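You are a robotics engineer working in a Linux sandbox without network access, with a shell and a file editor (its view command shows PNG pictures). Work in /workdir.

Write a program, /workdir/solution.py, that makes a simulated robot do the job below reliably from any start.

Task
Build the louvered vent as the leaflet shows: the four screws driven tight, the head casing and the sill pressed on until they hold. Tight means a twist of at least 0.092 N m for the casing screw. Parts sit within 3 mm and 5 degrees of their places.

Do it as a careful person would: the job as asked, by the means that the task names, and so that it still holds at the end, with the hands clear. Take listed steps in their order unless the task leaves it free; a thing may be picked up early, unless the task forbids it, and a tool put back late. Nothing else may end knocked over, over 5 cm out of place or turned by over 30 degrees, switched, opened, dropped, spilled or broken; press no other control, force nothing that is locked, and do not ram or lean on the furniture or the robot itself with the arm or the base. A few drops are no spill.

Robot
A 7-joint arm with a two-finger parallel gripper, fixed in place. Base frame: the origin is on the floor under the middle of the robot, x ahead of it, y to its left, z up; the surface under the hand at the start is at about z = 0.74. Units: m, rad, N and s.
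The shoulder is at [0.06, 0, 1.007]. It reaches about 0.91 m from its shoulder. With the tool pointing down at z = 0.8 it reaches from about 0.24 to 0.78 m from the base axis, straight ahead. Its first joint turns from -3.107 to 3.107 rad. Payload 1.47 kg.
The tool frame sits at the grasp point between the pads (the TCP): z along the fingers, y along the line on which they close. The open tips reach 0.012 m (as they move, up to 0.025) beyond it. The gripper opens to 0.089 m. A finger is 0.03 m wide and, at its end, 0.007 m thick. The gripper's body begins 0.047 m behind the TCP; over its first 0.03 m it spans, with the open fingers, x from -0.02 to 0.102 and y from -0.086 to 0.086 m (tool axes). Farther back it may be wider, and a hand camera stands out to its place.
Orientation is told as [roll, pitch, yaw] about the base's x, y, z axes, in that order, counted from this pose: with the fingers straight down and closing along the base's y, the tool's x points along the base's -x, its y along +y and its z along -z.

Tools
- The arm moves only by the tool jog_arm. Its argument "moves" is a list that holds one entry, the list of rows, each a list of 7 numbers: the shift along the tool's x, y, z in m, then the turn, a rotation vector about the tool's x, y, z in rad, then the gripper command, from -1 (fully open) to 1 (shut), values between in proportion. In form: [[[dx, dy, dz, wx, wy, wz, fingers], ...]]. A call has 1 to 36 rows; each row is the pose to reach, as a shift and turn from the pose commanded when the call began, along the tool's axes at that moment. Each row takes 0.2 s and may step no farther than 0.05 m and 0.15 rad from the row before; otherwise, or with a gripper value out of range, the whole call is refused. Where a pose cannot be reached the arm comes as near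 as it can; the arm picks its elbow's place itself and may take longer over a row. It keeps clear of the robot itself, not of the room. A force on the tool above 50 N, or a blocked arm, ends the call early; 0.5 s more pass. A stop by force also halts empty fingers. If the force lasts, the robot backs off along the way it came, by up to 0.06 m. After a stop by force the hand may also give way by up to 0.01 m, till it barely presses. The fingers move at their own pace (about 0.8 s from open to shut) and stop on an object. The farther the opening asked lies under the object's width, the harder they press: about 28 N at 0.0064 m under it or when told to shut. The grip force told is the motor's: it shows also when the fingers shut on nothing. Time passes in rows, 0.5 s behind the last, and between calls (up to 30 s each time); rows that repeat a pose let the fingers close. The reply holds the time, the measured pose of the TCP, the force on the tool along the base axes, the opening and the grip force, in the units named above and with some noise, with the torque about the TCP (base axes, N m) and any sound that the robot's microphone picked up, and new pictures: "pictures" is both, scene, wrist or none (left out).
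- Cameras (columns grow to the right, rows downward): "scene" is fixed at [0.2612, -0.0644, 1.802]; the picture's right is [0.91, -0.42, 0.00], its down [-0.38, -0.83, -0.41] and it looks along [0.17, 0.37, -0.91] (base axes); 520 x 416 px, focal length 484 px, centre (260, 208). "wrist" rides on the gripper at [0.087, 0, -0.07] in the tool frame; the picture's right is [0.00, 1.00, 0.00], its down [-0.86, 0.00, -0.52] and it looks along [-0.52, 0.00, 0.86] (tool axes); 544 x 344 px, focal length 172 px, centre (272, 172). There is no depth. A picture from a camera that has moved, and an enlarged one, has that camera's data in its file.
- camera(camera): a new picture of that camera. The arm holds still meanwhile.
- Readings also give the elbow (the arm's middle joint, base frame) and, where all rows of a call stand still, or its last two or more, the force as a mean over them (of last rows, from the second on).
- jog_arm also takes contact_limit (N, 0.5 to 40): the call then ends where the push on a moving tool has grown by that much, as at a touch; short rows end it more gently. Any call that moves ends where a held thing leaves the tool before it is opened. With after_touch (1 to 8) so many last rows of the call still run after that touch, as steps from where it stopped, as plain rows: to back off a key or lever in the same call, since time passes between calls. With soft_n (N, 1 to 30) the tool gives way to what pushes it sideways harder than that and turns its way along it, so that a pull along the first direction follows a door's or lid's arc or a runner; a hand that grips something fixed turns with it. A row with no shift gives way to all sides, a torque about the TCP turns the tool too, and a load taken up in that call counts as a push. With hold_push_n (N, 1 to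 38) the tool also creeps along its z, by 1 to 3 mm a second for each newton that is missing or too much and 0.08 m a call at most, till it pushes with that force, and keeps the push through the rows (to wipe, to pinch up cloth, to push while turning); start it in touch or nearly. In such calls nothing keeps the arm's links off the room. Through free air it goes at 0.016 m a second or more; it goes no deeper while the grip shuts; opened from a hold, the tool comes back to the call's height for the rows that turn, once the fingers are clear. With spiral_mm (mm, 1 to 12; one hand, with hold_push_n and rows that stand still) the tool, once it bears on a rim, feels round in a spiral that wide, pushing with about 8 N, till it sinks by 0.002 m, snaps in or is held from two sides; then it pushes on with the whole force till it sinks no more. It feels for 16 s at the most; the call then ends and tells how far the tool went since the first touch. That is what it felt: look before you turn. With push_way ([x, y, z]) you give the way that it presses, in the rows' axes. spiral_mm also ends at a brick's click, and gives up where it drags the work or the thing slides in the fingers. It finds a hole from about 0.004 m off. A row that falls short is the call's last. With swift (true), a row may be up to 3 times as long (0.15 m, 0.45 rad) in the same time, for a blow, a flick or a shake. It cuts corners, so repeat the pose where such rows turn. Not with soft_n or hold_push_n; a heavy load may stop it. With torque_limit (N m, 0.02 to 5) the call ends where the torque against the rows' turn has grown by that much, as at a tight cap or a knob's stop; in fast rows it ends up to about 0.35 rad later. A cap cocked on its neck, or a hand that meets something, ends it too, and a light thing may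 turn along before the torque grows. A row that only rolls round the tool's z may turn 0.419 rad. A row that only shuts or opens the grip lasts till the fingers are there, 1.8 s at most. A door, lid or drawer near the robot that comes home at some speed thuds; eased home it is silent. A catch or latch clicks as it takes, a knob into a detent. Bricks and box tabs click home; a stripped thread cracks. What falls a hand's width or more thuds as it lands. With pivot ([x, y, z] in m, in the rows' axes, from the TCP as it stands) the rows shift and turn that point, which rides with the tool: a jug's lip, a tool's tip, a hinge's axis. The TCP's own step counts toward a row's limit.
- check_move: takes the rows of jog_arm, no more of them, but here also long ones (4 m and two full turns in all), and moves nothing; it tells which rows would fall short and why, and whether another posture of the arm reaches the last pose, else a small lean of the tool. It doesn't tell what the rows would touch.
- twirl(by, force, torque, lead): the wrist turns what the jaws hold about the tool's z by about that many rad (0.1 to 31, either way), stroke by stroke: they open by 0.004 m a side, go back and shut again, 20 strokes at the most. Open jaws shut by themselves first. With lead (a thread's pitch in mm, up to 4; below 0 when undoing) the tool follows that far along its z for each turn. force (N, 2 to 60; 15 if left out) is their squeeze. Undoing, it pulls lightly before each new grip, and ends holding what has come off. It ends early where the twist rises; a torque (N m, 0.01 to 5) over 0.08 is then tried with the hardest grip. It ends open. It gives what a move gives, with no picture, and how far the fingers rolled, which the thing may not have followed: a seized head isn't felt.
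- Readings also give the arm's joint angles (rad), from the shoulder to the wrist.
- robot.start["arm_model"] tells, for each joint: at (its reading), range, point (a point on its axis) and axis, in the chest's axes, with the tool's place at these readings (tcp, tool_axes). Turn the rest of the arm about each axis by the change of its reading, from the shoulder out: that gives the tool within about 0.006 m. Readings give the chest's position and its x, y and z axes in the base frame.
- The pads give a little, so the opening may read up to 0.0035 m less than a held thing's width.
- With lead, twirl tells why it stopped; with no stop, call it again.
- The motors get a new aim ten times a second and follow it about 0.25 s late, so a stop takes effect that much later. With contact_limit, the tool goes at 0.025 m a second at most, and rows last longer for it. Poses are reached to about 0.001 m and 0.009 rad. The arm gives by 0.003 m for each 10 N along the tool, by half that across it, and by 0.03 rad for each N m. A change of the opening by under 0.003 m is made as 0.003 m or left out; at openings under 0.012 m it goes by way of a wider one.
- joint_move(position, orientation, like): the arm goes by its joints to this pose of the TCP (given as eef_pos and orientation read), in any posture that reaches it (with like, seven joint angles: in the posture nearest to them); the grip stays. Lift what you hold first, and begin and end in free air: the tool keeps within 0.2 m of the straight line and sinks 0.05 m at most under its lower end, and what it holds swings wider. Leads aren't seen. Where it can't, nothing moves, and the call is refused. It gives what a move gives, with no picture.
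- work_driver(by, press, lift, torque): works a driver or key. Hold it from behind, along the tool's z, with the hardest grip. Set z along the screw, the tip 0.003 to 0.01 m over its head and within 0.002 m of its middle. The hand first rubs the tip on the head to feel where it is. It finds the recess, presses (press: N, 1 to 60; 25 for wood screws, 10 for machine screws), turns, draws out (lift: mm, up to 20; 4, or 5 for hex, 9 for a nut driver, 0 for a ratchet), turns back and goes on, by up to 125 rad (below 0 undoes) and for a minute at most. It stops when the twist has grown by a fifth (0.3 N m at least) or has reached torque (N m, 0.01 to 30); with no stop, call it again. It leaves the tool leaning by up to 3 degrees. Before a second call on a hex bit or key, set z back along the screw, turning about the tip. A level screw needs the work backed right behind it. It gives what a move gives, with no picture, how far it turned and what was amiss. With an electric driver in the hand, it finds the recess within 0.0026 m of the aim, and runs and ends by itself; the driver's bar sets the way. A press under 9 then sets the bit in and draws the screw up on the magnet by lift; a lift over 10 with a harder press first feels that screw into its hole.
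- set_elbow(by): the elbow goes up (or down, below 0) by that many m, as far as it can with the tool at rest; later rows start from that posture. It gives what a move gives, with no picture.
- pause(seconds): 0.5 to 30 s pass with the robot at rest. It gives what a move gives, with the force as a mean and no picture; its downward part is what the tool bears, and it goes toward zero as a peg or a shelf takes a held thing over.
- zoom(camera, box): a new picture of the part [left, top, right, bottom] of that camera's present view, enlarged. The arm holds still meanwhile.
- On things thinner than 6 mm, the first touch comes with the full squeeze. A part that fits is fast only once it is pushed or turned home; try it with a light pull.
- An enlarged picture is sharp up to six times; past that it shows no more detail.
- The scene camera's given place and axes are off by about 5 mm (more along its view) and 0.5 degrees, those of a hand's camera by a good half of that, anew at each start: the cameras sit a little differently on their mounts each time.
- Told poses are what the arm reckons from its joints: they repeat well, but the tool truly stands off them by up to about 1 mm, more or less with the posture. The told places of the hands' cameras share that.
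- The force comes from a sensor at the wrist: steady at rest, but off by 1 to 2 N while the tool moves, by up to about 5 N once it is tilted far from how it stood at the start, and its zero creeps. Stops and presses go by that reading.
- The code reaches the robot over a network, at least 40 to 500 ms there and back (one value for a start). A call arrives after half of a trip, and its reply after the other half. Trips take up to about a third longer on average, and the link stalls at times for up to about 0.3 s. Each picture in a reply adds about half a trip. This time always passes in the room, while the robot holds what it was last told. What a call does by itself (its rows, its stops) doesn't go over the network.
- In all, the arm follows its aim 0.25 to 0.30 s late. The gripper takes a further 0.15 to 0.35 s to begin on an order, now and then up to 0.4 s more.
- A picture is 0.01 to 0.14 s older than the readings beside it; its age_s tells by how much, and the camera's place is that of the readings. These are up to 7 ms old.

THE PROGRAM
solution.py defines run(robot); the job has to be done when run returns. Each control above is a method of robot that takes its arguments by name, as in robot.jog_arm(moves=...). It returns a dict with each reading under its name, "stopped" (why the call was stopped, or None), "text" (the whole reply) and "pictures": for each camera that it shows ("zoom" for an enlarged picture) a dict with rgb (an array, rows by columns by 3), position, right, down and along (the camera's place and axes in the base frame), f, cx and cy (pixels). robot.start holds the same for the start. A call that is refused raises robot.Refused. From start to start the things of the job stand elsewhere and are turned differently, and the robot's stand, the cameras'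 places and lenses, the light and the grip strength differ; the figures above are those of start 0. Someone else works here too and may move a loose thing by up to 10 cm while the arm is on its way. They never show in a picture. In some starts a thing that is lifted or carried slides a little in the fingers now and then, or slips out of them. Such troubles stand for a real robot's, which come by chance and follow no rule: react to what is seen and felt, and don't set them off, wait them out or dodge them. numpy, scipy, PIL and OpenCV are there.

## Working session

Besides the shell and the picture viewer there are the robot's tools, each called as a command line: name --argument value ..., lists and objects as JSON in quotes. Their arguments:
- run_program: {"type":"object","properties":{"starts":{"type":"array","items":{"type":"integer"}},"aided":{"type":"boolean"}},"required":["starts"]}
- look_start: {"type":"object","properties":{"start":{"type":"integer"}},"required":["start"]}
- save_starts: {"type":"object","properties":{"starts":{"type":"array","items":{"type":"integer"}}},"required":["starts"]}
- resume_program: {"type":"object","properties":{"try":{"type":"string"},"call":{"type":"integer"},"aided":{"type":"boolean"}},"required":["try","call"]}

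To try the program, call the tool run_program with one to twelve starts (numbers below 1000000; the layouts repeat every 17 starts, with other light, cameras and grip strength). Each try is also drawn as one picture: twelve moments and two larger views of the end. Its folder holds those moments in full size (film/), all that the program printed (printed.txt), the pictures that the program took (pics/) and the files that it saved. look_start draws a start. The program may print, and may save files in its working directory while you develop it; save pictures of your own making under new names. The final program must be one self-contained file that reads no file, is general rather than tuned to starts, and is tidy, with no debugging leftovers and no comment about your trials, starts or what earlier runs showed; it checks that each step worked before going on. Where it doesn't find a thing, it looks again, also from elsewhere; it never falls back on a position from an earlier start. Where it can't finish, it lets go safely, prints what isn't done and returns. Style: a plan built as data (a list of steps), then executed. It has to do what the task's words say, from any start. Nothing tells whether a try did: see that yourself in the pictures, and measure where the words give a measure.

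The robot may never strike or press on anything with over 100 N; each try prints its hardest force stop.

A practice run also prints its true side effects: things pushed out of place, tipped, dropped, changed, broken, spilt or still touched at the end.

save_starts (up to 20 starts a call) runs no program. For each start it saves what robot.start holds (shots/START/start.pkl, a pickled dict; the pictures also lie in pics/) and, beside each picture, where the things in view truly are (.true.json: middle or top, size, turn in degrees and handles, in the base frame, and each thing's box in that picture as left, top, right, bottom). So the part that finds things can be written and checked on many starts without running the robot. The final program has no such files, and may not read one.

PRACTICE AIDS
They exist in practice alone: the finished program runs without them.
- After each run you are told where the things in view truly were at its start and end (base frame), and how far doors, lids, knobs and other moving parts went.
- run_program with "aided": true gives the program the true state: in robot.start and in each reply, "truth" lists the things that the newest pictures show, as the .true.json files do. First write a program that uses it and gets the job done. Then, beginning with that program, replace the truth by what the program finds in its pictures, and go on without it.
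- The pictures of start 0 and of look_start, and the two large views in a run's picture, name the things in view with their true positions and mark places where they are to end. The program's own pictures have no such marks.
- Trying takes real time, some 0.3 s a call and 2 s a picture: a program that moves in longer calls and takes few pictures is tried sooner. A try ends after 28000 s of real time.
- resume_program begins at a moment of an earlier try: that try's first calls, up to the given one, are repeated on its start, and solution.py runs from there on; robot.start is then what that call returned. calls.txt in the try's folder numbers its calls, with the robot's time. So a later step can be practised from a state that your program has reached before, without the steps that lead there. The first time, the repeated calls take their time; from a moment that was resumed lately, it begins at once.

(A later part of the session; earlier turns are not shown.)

```bash
cd /workdir/dev && cat p3_vision.py
```

```text
# ---------------------------------------------------------------- pictures

def camera_of(picture):
    return Pose(picture["position"], np.column_stack([picture["right"], picture["down"], picture["along"]]))


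def tones(rgb):
    red, green, blue = np.log(cv2.GaussianBlur(rgb.astype(np.float32), (0, 0), 0.7) + 4).transpose(2, 0, 1)
    return np.dstack([red - green, blue - green, green])


def table_tone(rgb):
    """The commonest tone among the greenish pixels."""
    pixels = tones(rgb).reshape(-1, 3)
    pixels = pixels[(pixels[:, 0] < -0.02) & (pixels[:, 0] + pixels[:, 1] < -0.15) & (pixels[:, 2] > 3.8)]
    if len(pixels) < 2000:
        raise Trouble("the table is not in view")
    tone = np.median(pixels, 0)
    for _ in range(5):
        tone = np.median(pixels[np.linalg.norm(pixels[:, :2] - tone[:2], axis=1) < 0.06], 0)
    return tone


def nudge(pose, change):
    """A pose shifted along and turned about its own axes."""
    return pose @ Pose(change[:3], turn(change[3:]))


class View:
    """A picture, with the means to find things in it."""

    def __init__(self, picture, correction, table, hand=()):
        self.rgb, self.told = picture["rgb"], camera_of(picture)
        self.camera = self.told @ correction
        self.f, self.centre = picture["f"], np.array([picture["cx"], picture["cy"]]) - 0.5
        self.tones = tones(self.rgb) - np.float32(table)
        self.depth = np.full(self.rgb.shape[:2], 9.0, np.float32)
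        self.open = np.zeros(self.rgb.shape[:2], np.float32)
        self.open[4:-4, 4:-4] = 1
        for corners in hand:
            cv2.fillConvexPoly(self.open, cv2.convexHull(np.int32(self.project(corners))), 0)

    def project(self, points, camera=None):
        local = (camera or self.camera).local(points)
        return self.centre + self.f * local[..., :2] / np.maximum(local[..., 2:], 1e-3)

    def shows(self, points):
        """Which of the points lie in the picture, and not behind the hand or a known thing."""
        points = np.atleast_2d(points)
        pixels = self.project(points)[None]
        before = self.camera.local(points)[:, 2] < self.sample(self.depth, pixels)[0] + 3 * MM
        return before & (self.sample(self.open, pixels)[0] > 0.9)

    def pixel_size(self, points):
        return self.camera.local(points)[..., 2] / self.f

    def ray(self, pixel):
        """The way in which a pixel looks, per metre of depth."""
        return np.insert((pixel - self.centre) / self.f, 2, 1, axis=-1) @ self.camera.R.T

    def at_height(self, pixel, z):
        ray = self.ray(pixel)
        return self.camera.p + ray * (z - self.camera.p[2]) / ray[2]

    def likeness(self, material):
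        """How much each pixel looks like a material, from 0 to 1. A burnt-out colour is only a bound."""
        if material.startswith("not "):
            return 1 - self.likeness(material[4:])
        tone, hue, light = MATERIALS[material]
        off = (self.tones - np.float32(tone)) / np.float32([hue, hue, light])
        off[..., 0] = np.where(self.rgb[..., 0] > 243, np.maximum(off[..., 0], 0), off[..., 0])
        off[..., 1] = np.where(self.rgb[..., 1] > 243, np.minimum(off[..., 1], 0), off[..., 1])
        return np.exp(-0.5 * (off ** 2).sum(-1))

    @staticmethod
    def sample(image, pixels, border=cv2.BORDER_CONSTANT):
        return cv2.remap(image, pixels.astype(np.float32), None, cv2.INTER_LINEAR, borderMode=border)

    def flatten(self, image, middle, span, step):
        """An image as seen from straight above, on the level of a point, and the points of its cells."""
        ticks = np.arange(-int(span / step), int(span / step) + 1) * step
        points = middle + ticks[None, :, None] * X + ticks[:, None, None] * Y
        blur = 0.4 * step / max(self.pixel_size(middle), 1e-6)
        if 0.5 < blur < 10:
            image = cv2.GaussianBlur(image, (0, 0), blur)
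        return self.sample(image, self.project(points)), points

    def _flat_likeness(self, material, middle, span, step):
        """A likeness from above. "not ..." is anything but that material, "thin ..." its narrow stretches."""
        kind, _, name = material.rpartition(" ")
        flat = self.flatten(self.likeness(name), middle, span, step)[0]
        if kind == "thin":
            disc = cv2.getStructuringElement(cv2.MORPH_ELLIPSE, (2 * int(5 * MM / step) + 1,) * 2)
            return flat - cv2.morphologyEx(cv2.blur(flat, (3, 3)), cv2.MORPH_OPEN, disc)
        return -flat if kind == "not" else flat

    def search(self, faces, middle, span, step, count=1, spacing=0.03):
        """The best (score, pose) for a set of top faces that lie on the level of middle."""
        flats = [self._flat_likeness(material, middle + height * MM * Z, span, step)
                 for material, height, _, _ in faces]
        points = self.flatten(self.tones, middle, span, step)[1]
        radius = max(np.linalg.norm(np.vstack(outlines), axis=1).max() + margin * MM
                     for _, _, outlines, margin in faces)
        half = int(radius / step) + 2
        best, best_yaw = np.full(flats[0].shape, -9.0), np.zeros(flats[0].shape)
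        for yaw in np.linspace(0, 2 * np.pi, int(np.clip(3 * radius / step, 36, 120)), endpoint=False):
            score = 0
            for flat, (_, _, outlines, margin) in zip(flats, faces):
                inside = np.zeros((2 * half + 1, 2 * half + 1), np.uint8)
                for outline in outlines:
                    corners = outline @ turn(Z * yaw)[:2, :2].T / step + half
                    cv2.fillPoly(inside, [np.int32(corners * 16 + 0.5)], 1, shift=4)
                around = (cv2.distanceTransform(1 - inside, cv2.DIST_L2, 3) <= margin * MM / step) & (inside == 0)
                score = score + cv2.filter2D(flat, -1, np.float32(inside / inside.sum() - around / around.sum()),
                                             borderType=cv2.BORDER_CONSTANT) / len(faces)
            best_yaw[score > best] = yaw
            best = np.maximum(best, score)
        found = []
        for _ in range(count):
            cell = np.unravel_index(best.argmax(), best.shape)
            found.append((best[cell], Pose.flat(*points[cell], best_yaw[cell])))
            best[np.linalg.norm(points - points[cell], axis=-1) < spacing] = -9
        return found

    def _outline(self, part, pose):
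        """For each piece and hole: its material, points on its outline, and the way out of the material."""
        rims = [(*piece, 1) for piece in part.pieces] + [(*hole, -1) for hole in part.holes]
        pixels = [self.project(pose @ corners) for _, corners, _ in rims]
        hulls = [cv2.convexHull(np.float32(p), returnPoints=False).ravel() for p in pixels]
        for i, (material, corners, side) in enumerate(rims):
            points, normals = [], []
            for a, b in zip(hulls[i], np.roll(hulls[i], -1)):
                way = pixels[i][b] - pixels[i][a]
                length = np.linalg.norm(way)
                count = int(np.clip(length / 5, 1, 300))
                points.append(corners[a] + np.outer((np.arange(count) + 0.5) / count, corners[b] - corners[a]))
                normals.append(np.tile(side * np.array([way[1], -way[0]]) / max(length, 1e-9), (count, 1)))
            points, normals = np.vstack(points), np.vstack(normals)
            keep = self.shows(pose @ points)
            for j, (other, _) in enumerate(part.pieces):
                if j != i and side > 0 and (other == material or j > i):
                    rim = np.float32(pixels[j][hulls[j]])
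                    keep &= [cv2.pointPolygonTest(rim, tuple(p), True) < -1 for p in self.project(pose @ points)]
            if keep.any():
                yield material, points[keep], normals[keep]

    def _falls(self, likeness, pixels, normals, reach):
        """Where the likeness falls most along each normal (px), and by how much."""
        ticks = np.arange(-reach - 4, reach + 5)
        profile = self.sample(likeness, pixels[:, None] + ticks[:, None] * normals[:, None], cv2.BORDER_REPLICATE)
        fall = ndimage.correlate1d(profile, [0.2, 0.4, 0.4, 0, -0.4, -0.4, -0.2], axis=1)[:, 3:-3]
        ticks, rows = ticks[3:-3], np.arange(len(fall))
        peak = 1 + (fall * (1 - 0.3 * (ticks / reach) ** 2))[:, 1:-1].argmax(1)
        left, middle, right = (fall[rows, peak + k] for k in (-1, 0, 1))
        between = np.clip(0.5 * (right - left) / np.maximum(2 * middle - left - right, 1e-3), -1, 1)
        return ticks[peak] + between, middle

    def edges(self, part, pose, within):
        """For points on a part's outline: their normals, where their edges show, the pixel size, the contrast."""
        for material, points, normals in self._outline(part, pose):
            pixels, scale = self.project(pose @ points), self.pixel_size(pose @ points)
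            offsets, falls = self._falls(self.likeness(material), pixels, normals,
                                         int(np.clip(max(within, MM) / np.median(scale), 3, 60)))
            yield points, normals, pixels + offsets[:, None] * normals, scale, falls

    def fit(self, part, pose, play, reach):
        return fit_outline([self], part, pose, play, reach)

    def hole(self, place, diameter, reach):
        """The pixel of a dark round hole in a level face, near a place; None if there is none."""
        step, radius = diameter / 24, 12
        flat, points = self.flatten(np.exp(self.tones[..., 2]), place, reach + diameter, step)
        ticks = np.arange(-2 * radius, 2 * radius + 1)
        apart = np.hypot(ticks[None], ticks[:, None])
        inner, outer = apart < 0.75 * radius, (apart > 1.2 * radius) & (apart < 1.6 * radius)
        rim = cv2.erode(cv2.blur(flat, (5, 5)), np.uint8(outer))
        contrast = rim - cv2.filter2D(flat, -1, np.float32(inner / inner.sum()))
        contrast = contrast[2 * radius:-2 * radius, 2 * radius:-2 * radius]
        row, column = np.unravel_index(contrast.argmax(), contrast.shape)
        window = np.s_[row:row + len(ticks), column:column + len(ticks)]
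        bright, dark = np.median(flat[window][outer]), np.median(flat[window][inner])
        if contrast.max() < 0.2 * bright or dark > 0.65 * bright:
            return None
        weight = np.clip(2 * (bright - flat[window]) / (bright - dark) - 0.5, 0, 1) * (apart < 1.4 * radius)
        if not 0.6 < weight.sum() / (np.pi * radius ** 2) < 1.35:
            return None
        return self.project(np.tensordot(weight, points[window], 2) / weight.sum())

    def point(self, side, place, reach):
        """The tip of an upright pointed bar on the level of a place, and how clearly it shows.

        side: the bar's outline as it shows on that level, by length from the tip and half width.
        """
        step, way = 0.2 * MM, unit((place - self.camera.p) * (1, 1, 0))
        half = int(side.max() / step) + 1
        ticks = np.arange(-int(reach / step) - half, int(reach / step) + half + 1) * step
        points = place + ticks[:, None, None] * way + ticks[None, :, None] * np.cross(Z, way)
        flat = np.exp(self.sample(self.tones[..., 2], self.project(points), cv2.BORDER_REPLICATE))
        slope = np.clip(np.gradient(flat, axis=1) / (0.05 * np.percentile(flat, 80)), -1, 1)
        scores = []
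        for sign, start in product((1, -1), range(len(side) - 1)):
            line = np.zeros((2 * half + 1, 2 * half + 1), np.float32)
            cv2.line(line, *np.int32(side[start:start + 2, ::-1] * (sign, 1) / step + half + 0.5), 1, 2)
            scores.append(cv2.filter2D(sign * slope, -1, line / line.sum()))
        score = (np.mean(scores, 0) + np.min(scores, 0))[half:-half, half:-half] / 2
        return points[half:-half, half:-half][np.unravel_index(score.argmax(), score.shape)], score.max()


def fit_outline(views, part, pose, play, reach):
    """Fit a part's outline, found within reach (m). play: how far it may be off in each of six ways.

    The outline may show a little swollen or shrunk. Gives the pose, and the share that was found
    of those stretches of the outline that tell the worst seen way.
    """
    play = np.array(play, float)
    free = np.flatnonzero(play)
    amounts, start = np.zeros(len(free) + 1), pose

    def posed(amounts):
        change = np.zeros(6)
        change[free] = amounts[:-1] * play[free]
        return nudge(start, change)

    def misses(amounts):
        trial = posed(amounts)
        pixels = np.vstack([view.project(trial @ points) for view, (points, *_) in found])
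        return (((pixels - targets) * normals).sum(1) + 0.5 * amounts[-1]) * scale / slack

    for within in (reach, 0.7 * reach, 0.4 * reach, 0.2 * reach, 0):
        found = [(view, edges) for view in views for edges in view.edges(part, pose, within)]
        if not found:
            return start, 0.0
        _, normals, targets, scale, falls = map(np.concatenate, zip(*(edges for _, edges in found)))
        slack = np.maximum(np.maximum(0.3 * within, 0.3 * MM), 0.7 * scale)
        weight = np.clip(falls / 0.3 - 0.3, 0, 1)
        amounts = least_squares(lambda a: np.r_[misses(a) * weight, a], amounts, loss="cauchy").x
        pose = posed(amounts)
    met = (np.abs(misses(amounts)) < 2.5) & (falls > 0.2)
    telling = [((misses(amounts + 0.01 * way) - misses(amounts)) / 0.01) ** 2 for way in np.eye(len(amounts))[:-1]]
    return pose, min(say @ met / (say.sum() + 1) for say in telling)


class Lookout:
    """Finds a bar-shaped part in any pose, from several views of it among known things."""

    WAYS = 8

    def __init__(self, views, part, room, alike):
        """alike: how the names of the known things of the part's colour begin."""
        self.views, self.part, self.maps = views, part, []
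        for view in views:
            view.depth = room.depths(view, "")
            twins = cv2.dilate(np.uint8(room.depths(view, alike) < view.depth + MM), np.ones((5, 5), np.uint8))
            self.maps.append(self._evidence(view, twins))
            view.open *= 1 - twins
        self.spots, self.axes, self.areas = [], [], []
        for axis in range(3):
            ticks = [np.linspace(-half, half, 3 + 2 * int(half / 0.007))[1::2] for half in part.half]
            ticks[axis] = [part.half[axis]]
            face = np.stack(np.meshgrid(*ticks), -1).reshape(-1, 3)
            self.spots += list(face)
            self.axes += [axis] * len(face)
            self.areas += [part.half.prod() / part.half[axis] / len(face)] * len(face)
        self.spots, self.areas = np.float32(self.spots), np.float32(self.areas) / sum(self.areas)
        rim = [(part.half * (np.roll((along, side, -side), axis)), np.eye(3)[axis]) for axis in range(3) for side in (1, -1)
               for along in np.linspace(-1, 1, 1 + 2 * int(part.half[axis] / 0.006))[1::2]]
        self.rim, self.runs = np.float32(rim).transpose(1, 0, 2)

    def _evidence(self, view, twins):
        """How much each pixel speaks for the part, and how near it is to an unexplained edge of each direction."""
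        like = np.clip(3 * sum(view.likeness(material) for material, _ in self.part.pieces) - 0.3, 0, 1)
        bends = np.abs(cv2.Laplacian(1 / view.depth, -1))
        due = cv2.dilate(np.uint8(bends > 2e-3), np.ones((5, 5), np.uint8))
        slopes = [np.int16(100 * cv2.Sobel(view.tones, -1, *order)) for order in ((1, 0), (0, 1))]
        edges = cv2.Canny(*slopes, 20, 40, L2gradient=True) > 0
        plain = 1 - cv2.dilate(np.uint8(edges), np.ones((7, 7), np.uint8))
        steps = cv2.dilate(np.uint8(bends > 0.05), np.ones((3, 3), np.uint8))
        gain = 2 * like - 2 + np.where(twins, steps * plain, 1)
        edges &= (due == 0) & (cv2.dilate(like, np.ones((5, 5), np.uint8)) > 0.5)
        across, down = (np.float32(slope) for slope in slopes)
        angle = np.arctan2((2 * across * down).sum(-1), (across ** 2 - down ** 2).sum(-1))
        near = []
        for way in range(self.WAYS):
            along = edges & (np.cos(angle - 2 * np.pi * way / self.WAYS) < -0.8)
            near.append(np.exp(-cv2.distanceTransform(np.uint8(~along), cv2.DIST_L2, 3) / 4) * view.open)
        return np.float32(gain * view.open), np.vstack(near)

    def scores(self, centres, turns):
        """How well each of many poses of the part's middle accounts for the pictures."""
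        total = 0
        for view, (gain, near) in zip(self.views, self.maps):
            eye = np.einsum("pi,pij->pj", view.camera.p - centres, turns)
            into = (view.camera.R.T @ turns).transpose(0, 2, 1)

            def shown(points):
                local = points * np.sign(eye)[:, None] @ into + view.camera.local(centres)[:, None]
                pixels = view.centre + view.f * local[..., :2] / local[..., 2:]
                return local, pixels, local[..., 2] < view.sample(view.depth, pixels) + 3 * MM

            local, pixels, seen = shown(self.spots)
            facing = np.abs(eye / np.linalg.norm(eye, axis=1, keepdims=True))[:, self.axes]
            total += (view.sample(gain, pixels) * seen * facing * (0.3 / local[..., 2]) ** 2) @ self.areas
            local, pixels, seen = shown(self.rim)
            runs = self.runs @ into
            runs = runs[..., :2] - runs[..., 2:] * local[..., :2] / local[..., 2:]
            ways = np.round(np.arctan2(runs[..., 1], runs[..., 0]) / np.pi * self.WAYS) % self.WAYS
            pixels[..., 1] += ways * len(gain)
            total += (view.sample(near, pixels) * seen * np.linalg.norm(runs, axis=-1)).mean(1)
        return total / len(self.views)

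    def find(self, spot, span, barred, guesses=()):
        """The best pose within a span of a spot on the table, and its score. Some guesses are tried too.

        barred tells at which of some places the part's middle cannot be.
        """
        random = np.random.default_rng()
        centres = spot + random.uniform((-span, -span, 0), (span, span, 0.09), (30000, 3))
        turns = Rotation.from_quat(random.normal(size=(30000, 4))).as_matrix()
        best = np.argsort(barred(centres) - self.scores(centres, turns))[:500]
        centres = np.array([*centres[best], *(pose @ self.part.middle for pose in guesses)])
        turns = np.array([*turns[best], *(pose.R for pose in guesses)])
        arms = np.linalg.norm(self.part.half * (1 - np.eye(3)), axis=1)
        for count, step in zip(np.geomspace(len(centres), 8, 45).astype(int), np.geomspace(0.015, 0.0005, 45)):
            change = random.normal(size=(len(centres), 16, 6)) * (random.random((len(centres), 16, 6)) < 0.6) * step
            change[:, 0] = 0
            spins = Rotation.from_rotvec(change[..., 3:].reshape(-1, 3) / arms).as_matrix().reshape(-1, 16, 3, 3)
            centres, turns = centres[:, None] + change[..., :3], turns[:, None] @ spins
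            places = centres.reshape(-1, 3)
            scores = (self.scores(places, turns.reshape(-1, 3, 3)) - barred(places)).reshape(-1, 16)
            rows = np.argsort(-scores.max(1))[:count]
            centres, turns = centres[rows, scores[rows].argmax(1)], turns[rows, scores[rows].argmax(1)]
        return Pose(centres[0], turns[0]) @ Pose(-self.part.middle), scores.max()


class Eye:
    """The camera on the hand."""

    def __init__(self, arm):
        self.arm = arm
        picture = arm.robot.start["pictures"]["wrist"]
        self.mount = arm.tool.inv() @ camera_of(picture)
        self.f, self.centre = picture["f"], np.array([picture["cx"], picture["cy"]])
        self.size = np.array(picture["rgb"].shape[1::-1])
        self.correction, self.table = Pose(), None

    def _view(self, picture):
        hand = [self.arm.tool @ corners for corners in hand_blocks(self.arm.gap)]
        return View(picture, self.correction, self.table, hand)

    def whole(self):
        picture = self.arm.robot.camera(camera="wrist")["pictures"]["wrist"]
        if self.table is None:
            self.table = table_tone(picture["rgb"][:self.size[1] // 2])
        return self._view(picture)

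    def look(self, points, margin=0.01):
        """A picture of some points and a margin round them, as large as it can be."""
        local = (self.arm.tool @ self.mount @ self.correction).local(np.atleast_2d(points))
        depth = np.maximum(local[:, 2:], 0.02)
        pixels, rim = self.centre + self.f * local[:, :2] / depth, self.f * margin / depth
        low, high = np.clip((pixels - rim).min(0), 0, self.size), np.clip((pixels + rim).max(0), 0, self.size)
        half = self.size / 2 * np.clip(((high - low) / self.size).max(), 1 / 6, 0.999)
        middle = np.clip((low + high) / 2, half, self.size - half)
        box = [float(edge) for edge in (*(middle - half), *(middle + half))]
        return self._view(self.arm.robot.zoom(camera="wrist", box=box)["pictures"]["zoom"])

    def aimed(self, target, yaw, slant, distance):
        """The tool's pose for seeing a target, clear of the fingers; the sight slants toward the yaw."""
        sight = np.sin(slant) * heading(yaw) - np.cos(slant) * Z
        axes = axes_from(sight, np.cross(heading(yaw), Z)) @ turn(-8 * DEG * X)
        return Pose(target - distance * sight, axes) @ self.mount.inv()

    @staticmethod
    def locate(sightings, frame):
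        """The frame's pose on the table from (view, hole, pixel) sightings, and the worst miss."""
        def misses(values):
            pose = nudge(frame, np.r_[values[:2], 0, 0, 0, values[2]])
            return np.concatenate([(view.project(pose @ hole) - pixel) * view.pixel_size(frame @ hole) / MM
                                   for view, hole, pixel in sightings])

        answer = least_squares(misses, np.zeros(3), x_scale=0.005)
        return nudge(frame, np.r_[answer.x[:2], 0, 0, 0, answer.x[2]]), np.abs(answer.fun).max() * MM

    def calibrate(self, sightings, frame):
        """Find the camera's true mounting and the frame's pose from (view, hole, pixel) sightings."""
        play = np.array([4 * MM] * 3 + [0.006] * 3)

        def unpack(values):
            shift = np.r_[values[6:9], 0, 0, values[9]]
            return nudge(Pose(), values[:6]), nudge(frame, shift)

        def misses(values):
            correction, pose = unpack(values)
            return np.concatenate([(view.project(pose @ hole, view.told @ correction) - pixel)
                                   * view.pixel_size(frame @ hole) / (0.3 * MM)
                                   for view, hole, pixel in sightings] + [values[:6] / play])

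        answer = least_squares(misses, np.zeros(10), loss="soft_l1", x_scale=0.005)
        self.correction, pose = unpack(answer.x)
        return pose, 0.3 * MM * np.median(np.abs(answer.fun[:-6]))
```

```bash
cd /workdir/dev && cat p4_room.py
```

```text
# ---------------------------------------------------------------- the hand in the room

TABLE = 0.74
LITTER = 31
SLIDE = 22 * MM
RISES = (0, 0.075, 0.1, 0.125, 0.15, 0.18, 0.21, 0.25, 0.3, 0.36, 0.44)
FLAT = (20 * MM, 20 * MM, 0, 0, 0, 0.3)
ANYHOW = (3 * MM, 3 * MM, 3 * MM, 0.1, 0.1, 0.1)
STANDING = (5 * MM, 5 * MM, MM, 0.02, 0.02, 0.2)


class Ground:
    """What lies on the table round a point, from a picture taken above it.

    known: the corners of convex things that are left out of it.
    """

    SPAN = 0.16

    def __init__(self, view, middle, known=()):
        self.middle, self.eye = middle + 3 * MM * Z, view.camera.p
        table = view.flatten(view.likeness("table"), self.middle, self.SPAN, MM)[0]
        free = np.uint8(cv2.medianBlur(table, 3) > 0.2)
        self.table = cv2.morphologyEx(free, cv2.MORPH_OPEN, np.ones((5, 5), np.uint8))
        for corners in known:
            hull = cv2.convexHull(np.int32(self._cells(self._shadows(corners)[0]) + 0.5))
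            cv2.fillConvexPoly(free, hull, 1)
            cv2.polylines(free, [hull], True, 1, thickness=4)
        self.open = cv2.distanceTransform(cv2.medianBlur(free, 9), cv2.DIST_L2, 5) * MM
        if self.table.any():
            cv2.fillConvexPoly(self.table, cv2.convexHull(cv2.findNonZero(self.table)), 1)
            free |= 1 - cv2.erode(self.table, np.ones((5, 5), np.uint8))
        self.distance = cv2.distanceTransform(free, cv2.DIST_L2, 5) * MM

    def _shadows(self, points):
        """Where on the table some points show in the picture, and how much enlarged."""
        scale = (self.eye[2] - self.middle[2]) / np.maximum(self.eye[2] - points[:, 2], MM)
        return self.eye + (points - self.eye) * scale[:, None], scale

    def _cells(self, points):
        return (points - self.middle)[:, :2] / MM + int(self.SPAN / MM)

    def bears(self, points):
        return View.sample(self.table, self._cells(points)[None]).all()

    def shows_empty(self, points, radii):
        """Which spheres the camera has seen through, down to the table or to a known thing."""
        shadows, scale = self._shadows(points)
        return View.sample(self.open, self._cells(shadows)[None])[0] > (radii + 3 * MM) * scale

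    def clearance(self, points, radii):
        beside = View.sample(self.distance, self._cells(points)[None])[0]
        above = np.maximum(0, points[:, 2] - self.middle[2] + (3 - LITTER) * MM)
        return (np.hypot(beside, above) - radii).min()


class Room:
    """The table and the things on it, as boxes: x, y and z limits (mm) in the axes of a pose."""

    def __init__(self):
        self.things = {}
        self.put("robot", Pose(), (-100, 110, -100, 100, 0, 1080))
        for name, top in (("table", 0), ("litter", LITTER), ("unseen", 270)):
            self.put(name, Pose(TABLE * Z), (-2000, 2000, -2000, 2000, -500, top))

    def put(self, name, pose, *boxes):
        low, high = np.reshape(boxes, (-1, 1, 3, 2)).transpose(3, 0, 1, 2) * MM
        self.things[name] = (pose, (low + high) / 2, (high - low) / 2)

    def drop(self, name):
        self.things.pop(name, None)

    @contextmanager
    def having(self, name, pose, *boxes):
        """Count a thing in for a while."""
        self.put(name, pose, *boxes)
        try:
            yield
        finally:
            self.drop(name)

    def low_boxes(self):
        """The corners of each box that stands less than a hand high on the table."""
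        signs = np.array([(x, y, z) for x in (-1, 1) for y in (-1, 1) for z in (-1, 1)])
        boxes = [pose @ (middle + signs * half) for pose, middles, halves in self.things.values()
                 for middle, half in zip(middles, halves)]
        return [corners for corners in boxes if np.abs(corners[:, 2] - TABLE).max() < 0.1]

    def depths(self, view, names):
        """For each pixel of a view, the depth of the nearest of the things whose names begin in some ways."""
        depth = np.full(view.depth.shape, 9.0, np.float32)
        rays = view.ray(np.dstack(np.indices(depth.shape)[::-1]))
        for name, (pose, middles, halves) in self.things.items():
            if name.startswith(names) and not name.startswith(("litter", "robot", "leaflet")):
                slopes = np.float32(1 / (rays @ pose.R + 1e-9)).transpose(2, 0, 1).copy()
                for middle, half in zip(np.float32(middles - pose.local(view.camera.p)), np.float32(halves)):
                    reach, spread = middle[0, :, None, None] * slopes, half[0, :, None, None] * np.abs(slopes)
                    near, far = (reach - spread).max(0), (reach + spread).min(0)
                    depth = np.where((0 < near) & (near < far), np.minimum(depth, near), depth)
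        return depth

    def distances(self, points, skip=(), only=""):
        """How far some points are from the things. skip and only hold beginnings of their names."""
        least = np.full(len(points), np.inf)
        for name, (pose, middles, halves) in self.things.items():
            if name.startswith(only) and not name.startswith(tuple(skip)):
                out = np.abs(pose.local(points) - middles) - halves
                apart = np.linalg.norm(np.maximum(out, 0), axis=-1) + np.minimum(out.max(-1), 0)
                least = np.minimum(least, apart.min(0))
        return least

    def clearance(self, points, radii=0, skip=(), only=""):
        return (self.distances(np.atleast_2d(points), skip, only) - radii).min()


def best_of(options, merit):
    """From (cost, option) pairs, the option with the most merit for its cost; None if none has any."""
    best, most = None, -np.inf
    for cost, option in sorted(options, key=lambda pair: pair[0]):
        if 1 - cost <= most:
            break
        worth = merit(option)
        if worth > 0 and worth - cost > most:
            best, most = option, worth - cost
    return best


def round_about(middle, offsets):
    """Offsets (mm) at which to try a fit, the nearest to a middle first."""
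    return sorted(offsets, key=lambda offset: np.linalg.norm(np.subtract(offset, middle)))


def ring(radius, count):
    """No offset, and then some level ones round it."""
    return [np.zeros(3), *(radius * heading(2 * np.pi * k / count) for k in range(count))]


class Worker:
    """Moves, looks, takes and lets go. hold is the pose of the held part in the tool's axes."""

    def __init__(self, robot):
        self.arm = Arm(robot)
        self.eye = Eye(self.arm)
        self.room = Room()
        self.table = TABLE
        self.leads = defaultdict(list)
        self.part = self.hold = self.grip_gap = self.ground = None
        self.astray, self.tried = {}, []

    def on_table(self, point):
        return np.r_[point[:2], self.table]

    def _spheres(self, pose, q, gap):
        """The hand, the held part, and the outer forearm wherever the arm may choose to put its elbow."""
        _, shoulder, _, elbow, _, wrist, _ = self.arm.model.forward(q)[1]
        elbows = [wrist + turn(unit(wrist - shoulder) * swing) @ (elbow - wrist) for swing in (-0.6, 0, 0.6)]
        hand, forearm = hand_spheres(gap), np.vstack([np.linspace(wrist, end, 7)[:5] for end in elbows])
        forearm = forearm[np.linalg.norm((forearm - shoulder)[:, :2], axis=1) > 0.2]
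        load = self.hold @ self.part.bulk if self.part else np.empty((0, 3))
        return (np.r_[pose @ hand[:, :3], forearm, pose @ load],
                np.r_[hand[:, 3], np.full(len(forearm), 0.06), np.zeros(len(load))])

    def room_for(self, points, radii, skip=()):
        """The room that some spheres leave to the known things, and to the small ones on the table."""
        if self.ground is None or "litter" in skip:
            return self.room.clearance(points, radii, skip), np.inf
        unseen = ~self.ground.shows_empty(points, radii)
        things = min(self.room.clearance(points, radii, ["litter", "leaflet", *skip]),
                     self.room.clearance(points, np.where(unseen, radii, -1), only="leaflet"))
        return things, self.ground.clearance(points, radii)

    def clearance(self, pose, q=None):
        q = self.arm.model.posture(pose) if q is None else q
        return -1.0 if q is None else min(self.room_for(*self._spheres(pose, q, self.arm.gap)))

    def merit(self, pose, gap=None, skip=(), margin=0.01):
        """1 for a pose that is easy to reach and well clear of things, 0 or less for one that won't do."""
        q = self.arm.model.posture(pose) if pose.z[2] < -0.3 else None
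        ease = self.arm.model.ease(q)
        if ease <= 0:
            return -1.0
        things, litter = self.room_for(*self._spheres(pose, q, gap or self.arm.gap), skip)
        return min(1.0, ease / 0.35, things / margin, litter / (3 * MM))

    def nearness(self, goal, start=None):
        """1 if the joints need not turn on the way to a pose, and the less the more they do."""
        q = self.arm.q if start is None else self.arm.model.posture(start)
        return np.exp(-np.abs(self.arm.model.posture(goal) - q).sum() / 20)

    def choose(self, options, what, merit=None):
        choice = best_of(options, merit or self.merit)
        if choice is None:
            raise Trouble(f"no way to {what}")
        return choice

    def untried(self, grip):
        """Whether a grip is unlike those that have failed in this step."""
        return not any(np.all(np.less(grip.gap_to(tried), (0.012, 0.3))) for tried in self.tried)

    def glide(self, *poses, **options):
        try:
            self.arm.glide(poses, **options)
        finally:
            self.check_hold()

    def travel(self, goal):
        """Go to a pose through free air. An empty hand stops on the way if the arm's posture has drifted."""
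        way = self._way_to(goal)
        if self.part:
            return self.glide(*way, goal)
        self.glide(*way)
        for _ in range(5):
            postures = self.arm.unwinding()
            if not len(postures):
                break
            if min(self.clearance(self.arm.model.forward(q)[0], q) for q in postures) > 0.025:
                self.arm.unwind()
                break
            higher = self.arm.raised(self.arm.aim, self.arm.aim.p[2] + 0.06)
            if min(self.merit(higher), self.merit(higher.toward(self.arm.aim, 0.5))) <= 0:
                break
            self.glide(higher)
        if max(self.arm.aim.gap_to(goal)) > 2 * MM:
            self.glide(*self._way_to(goal), goal)

    def _way_to(self, goal):
        """A safe way to a place above a pose: a direct one, else by way of a place high up before the robot."""
        start, model = self.arm.aim, self.arm.model
        if self.clearance(goal) < 0:
            raise Trouble("there is no room for the hand")
        for margin in (SLIDE if self.part else 15 * MM, 8 * MM):
            way = self._direct_way(start, goal, margin)
            if way:
                return way
            hub = self.on_table(model.shoulder) + 0.42 * heading(model.outward((start.p + goal.p) / 2)) + 0.36 * Z
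            for stop in (Pose(hub, start.R), Pose(hub, goal.R), Pose(hub, start.toward(goal, 0.5).R)):
                if self.merit(stop) > 0.3:
                    legs = self._direct_way(start, stop, margin), self._direct_way(stop, goal, margin)
                    if all(legs):
                        return [*legs[0], stop, *legs[1]]
        raise Trouble("no free way for the arm")

    def _direct_way(self, start, goal, margin):
        """The lowest way from above one pose to above another that keeps a margin, or None."""
        ends = self.clearance(start), self.clearance(goal)
        need = np.clip(min(ends) - 2 * MM, 3 * MM, margin)
        for level, rise in product((True, False) if self.part else (False,), RISES):
            for way in self.arm.routes(start, goal, self.table + rise, level):
                legs = (start.toward(way[0], 0.5), goal.toward(way[-1], 0.5))
                if (all(self.clearance(pose) >= need for pose in way)
                        and all(self.clearance(leg) > min(need, end - MM) for leg, end in zip(legs, ends))):
                    return way
        return None

    def look_down(self, target, distance, yaw=None, slant=0.0):
        """Bring the camera over a target, as near as can be to the way asked."""
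        yaw = self.arm.model.outward(target) if yaw is None else yaw
        options = [(abs(swing) / 3 + abs(tip) + 2 * more, self.eye.aimed(target, yaw + swing, slant + tip, distance + more))
                   for swing in (0, 0.4, -0.4, 0.8, -0.8, 1.4, -1.4) for tip in (0, 0.15, -0.15, 0.3, 0.5)
                   for more in (0, 0.06, 0.12)]
        self.travel(self.choose(options, "look there"))

    def feel(self, goal, limit=4, step=0.045):
        """Move till the hand meets something. Tells how far short of the goal it ended."""
        way = unit(goal.p - self.arm.aim.p)
        self.arm.move(goal, step=step, contact_limit=limit)
        self.check_hold()
        return (goal.p - self.arm.tool.p) @ way

    def shut_on(self, part, hold, least, most):
        """Shut the fingers, and tell whether they hold something as wide as the part."""
        before = self.arm.gap
        if least < self.arm.set_gap(0) < most:
            self.part, self.hold, self.grip_gap = part, hold, self.arm.gap
            return True
        self.arm.set_gap(before)
        return False

    def check_hold(self):
        if self.part and self.arm.gap < min(0.4 * self.grip_gap, self.grip_gap - 2 * MM):
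            lost, self.part = self.part, None
            self.astray[lost] = self.on_table(self.arm.tool @ self.hold @ lost.middle)
            raise Trouble(f"the {lost.name} slipped out of the fingers")

    def decoys(self, points, alike):
        """Which points lie in known things that look like a part, or where the leaflet may show a picture of it."""
        printed = (self.room.things["leaflet"][0].local(points)[:, 1] > 0) & (points[:, 2] > self.table + 0.02)
        return printed | (self.room.distances(points, only=alike) < MM)

    def survey(self, part, spot, alike, guesses):
        """Look at a spot from four sides for a part that lies anyhow. Gives its pose, or None."""
        outward, views = self.arm.model.outward(spot), []
        self.ground = None
        self.arm.set_gap(0.085)
        for swing, slant in ((0, 35), (80, 35), (-80, 35), (0, 0)):
            self.look_down(spot + 0.03 * Z, 0.3, outward + swing * DEG, slant * DEG)
            views.append(self.eye.look(spot + 0.03 * Z, 0.085 + part.half[0]))
        lookout = Lookout(views, part, self.room, alike)
        pose, score = lookout.find(spot, 0.15, lambda points: self.decoys(points, alike), guesses)
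        pose, share = fit_outline(views, part, pose, ANYHOW, 4 * MM)
        note("   SURVEY", part.name, score, share, self.frame.local(pose @ part.middle) * 1000, self.frame.R.T @ pose.R)
        LOG.append(dict(kind="fallen", n=Proxy.n, part=part.name, pose=PP(pose), spot=spot, state=flat_state(self)))
        if score < 0.25:
            return None
        known = self.room.low_boxes() + [pose @ corners for _, corners in part.pieces]
        self.ground = Ground(views[-1], spot, known)
        return pose

    def find_astray(self, part, alike, guesses=()):
        """The pose of a part that was dropped. If it is not where it fell, the places round about are searched."""
        for offset in ring(0.18, 6):
            spot = self.astray[part] + offset
            for _ in range(3):
                pose = self.survey(part, spot, alike, guesses)
                if pose is None:
                    break
                spot, before = self.on_table(pose @ part.middle), spot
                if np.linalg.norm(spot - before) < 0.075:
                    self.astray[part] = spot
                    return pose
        raise Trouble(f"the {part.name} was not found again")

    def room_to_take(self, grip, gap):
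        """The merit of a grip that the hand reaches along its fingers."""
        worth = 1.0
        for back in (0, 0.015, 0.04):
            if worth > 0:
                worth = min(worth, self.merit(grip - back * grip.z, gap, margin=1.5 * MM))
        return worth

    def draw_out(self, unloaded):
        """Lift the held part clear of what it lies among: first along its own plane, then up. A snag is not forced."""
        start, hand = self.arm.aim, hand_spheres(self.arm.gap)
        pose = start @ self.hold
        points = np.r_[pose @ self.part.grid(7 * MM), start @ hand[:, :3]]
        radii = np.r_[np.zeros(len(points) - len(hand)), hand[:, 3]]
        ways = [pose.R @ unit(way) for way in product((-1, 0, 1), [0], (-1, 0, 1)) if any(way)]

        def rubbing(shift):
            steps = np.r_[np.linspace(0, shift, 2 + int(np.linalg.norm(shift) / 0.006)), shift + np.outer(np.arange(1, 13) * 5 * MM, Z)]
            apart = self.room.distances((points + steps[:, None]).reshape(-1, 3), ["litter", "leaflet"])
            return np.maximum(0, radii - apart.reshape(len(steps), -1)).sum() + np.linalg.norm(shift) / 2

        shifts = [3 * MM * Z] + [far * way for way in ways if way[2] > -0.2 for far in (0.02, 0.045, 0.075, 0.11)]
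        for shift in sorted(shifts, key=rubbing)[:4]:
            note("   draw out", self.frame.R.T @ shift * 1000, rubbing(shift), self.arm.force - unloaded)
            for goal in (start + shift, start + shift + 0.075 * Z):
                strain = max(0, (self.arm.force - unloaded) @ unit(goal.p - self.arm.aim.p))
                if self.feel(goal, 3 + strain) > 3 * MM:
                    break
            else:
                return
            self.feel(start + 0.1 * MM * Z)
        self.let_go(self.grip_gap + 9 * MM)
        self.glide(start - 0.04 * start.z)
        raise Trouble("the part is caught where it lies")

    def gauge(self, place):
        """Touch the held part down at a pose where it will rest, to learn how far it has slid in the fingers."""
        goal = place @ self.hold.inv()
        self.glide(goal + SLIDE * Z)
        slid = self.feel(goal - 4 * MM * Z, 3, 3 * MM) - 4 * MM
        self.hold = (goal + slid * Z).inv() @ place
        self.rise(4 * MM)

    def lay_down(self, pose, gap):
        """Lower the held part toward a pose till it touches, let go, and draw the fingers back."""
        goal = pose @ self.hold.inv()
        self.travel(goal + min(SLIDE, self.part.height) * Z)
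        self.feel(goal - 3 * MM * Z, 2.5, 2 * MM)
        self.let_go(gap)
        self.glide(self.arm.aim + 0.01 * Z - 0.035 * self.arm.aim.z)

    def drag(self, part, pose, normal, shifts, freedom):
        """Slide a part with the fingertips on its upper face, to where it has more freedom.

        shifts: (cost, point of the touch, shift) to choose from.
        """
        body, down = pose @ part.grid(6 * MM), -unit(normal + Z)
        least = np.minimum(self.room_for(body, 0), 0) - 2 * MM

        def merit(option):
            touch, shift = option
            if any(np.any(self.room_for(body + share * shift, 0) < least) for share in np.linspace(0.2, 1, 5)):
                return -1.0
            worth = min(self.merit(touch + share * shift, MM, margin=2 * MM) for share in (0, 0.5, 1))
            return worth > 0 and worth * freedom(shift)

        options = []
        for (cost, point, shift), turned in product(shifts, np.arange(4) * np.pi / 2):
            touch = Pose(point - (finger_reach(0) + 3 * MM) * down, axes_from(down, heading(pose.yaw + turned)))
            options.append((cost + np.linalg.norm(shift) + 0.05 * abs(np.sin(turned)), (touch, shift)))
        touch, shift = self.choose(options, f"take or shift the {part.name}", merit)
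        note("   DRAG", self.frame.R.T @ shift * 1000, merit((touch, shift)))
        self.arm.set_gap(0)
        with self.room.having("stray", pose, part.box):
            self.travel(touch - 0.03 * touch.z)
        self.feel(touch + 8 * MM * touch.z, 2, 3 * MM)
        self.arm.move(self.arm.aim + shift, step=4 * MM, hold_push_n=4, push_way=(touch.R.T @ -normal).tolist())
        self.arm.ease_off(0.04)
        self.astray[part] = self.on_table(pose @ part.middle + shift)

    def let_go(self, gap):
        self.part = None
        self.arm.set_gap(gap)

    def rise(self, height):
        self.glide(self.arm.aim + height * Z)
```

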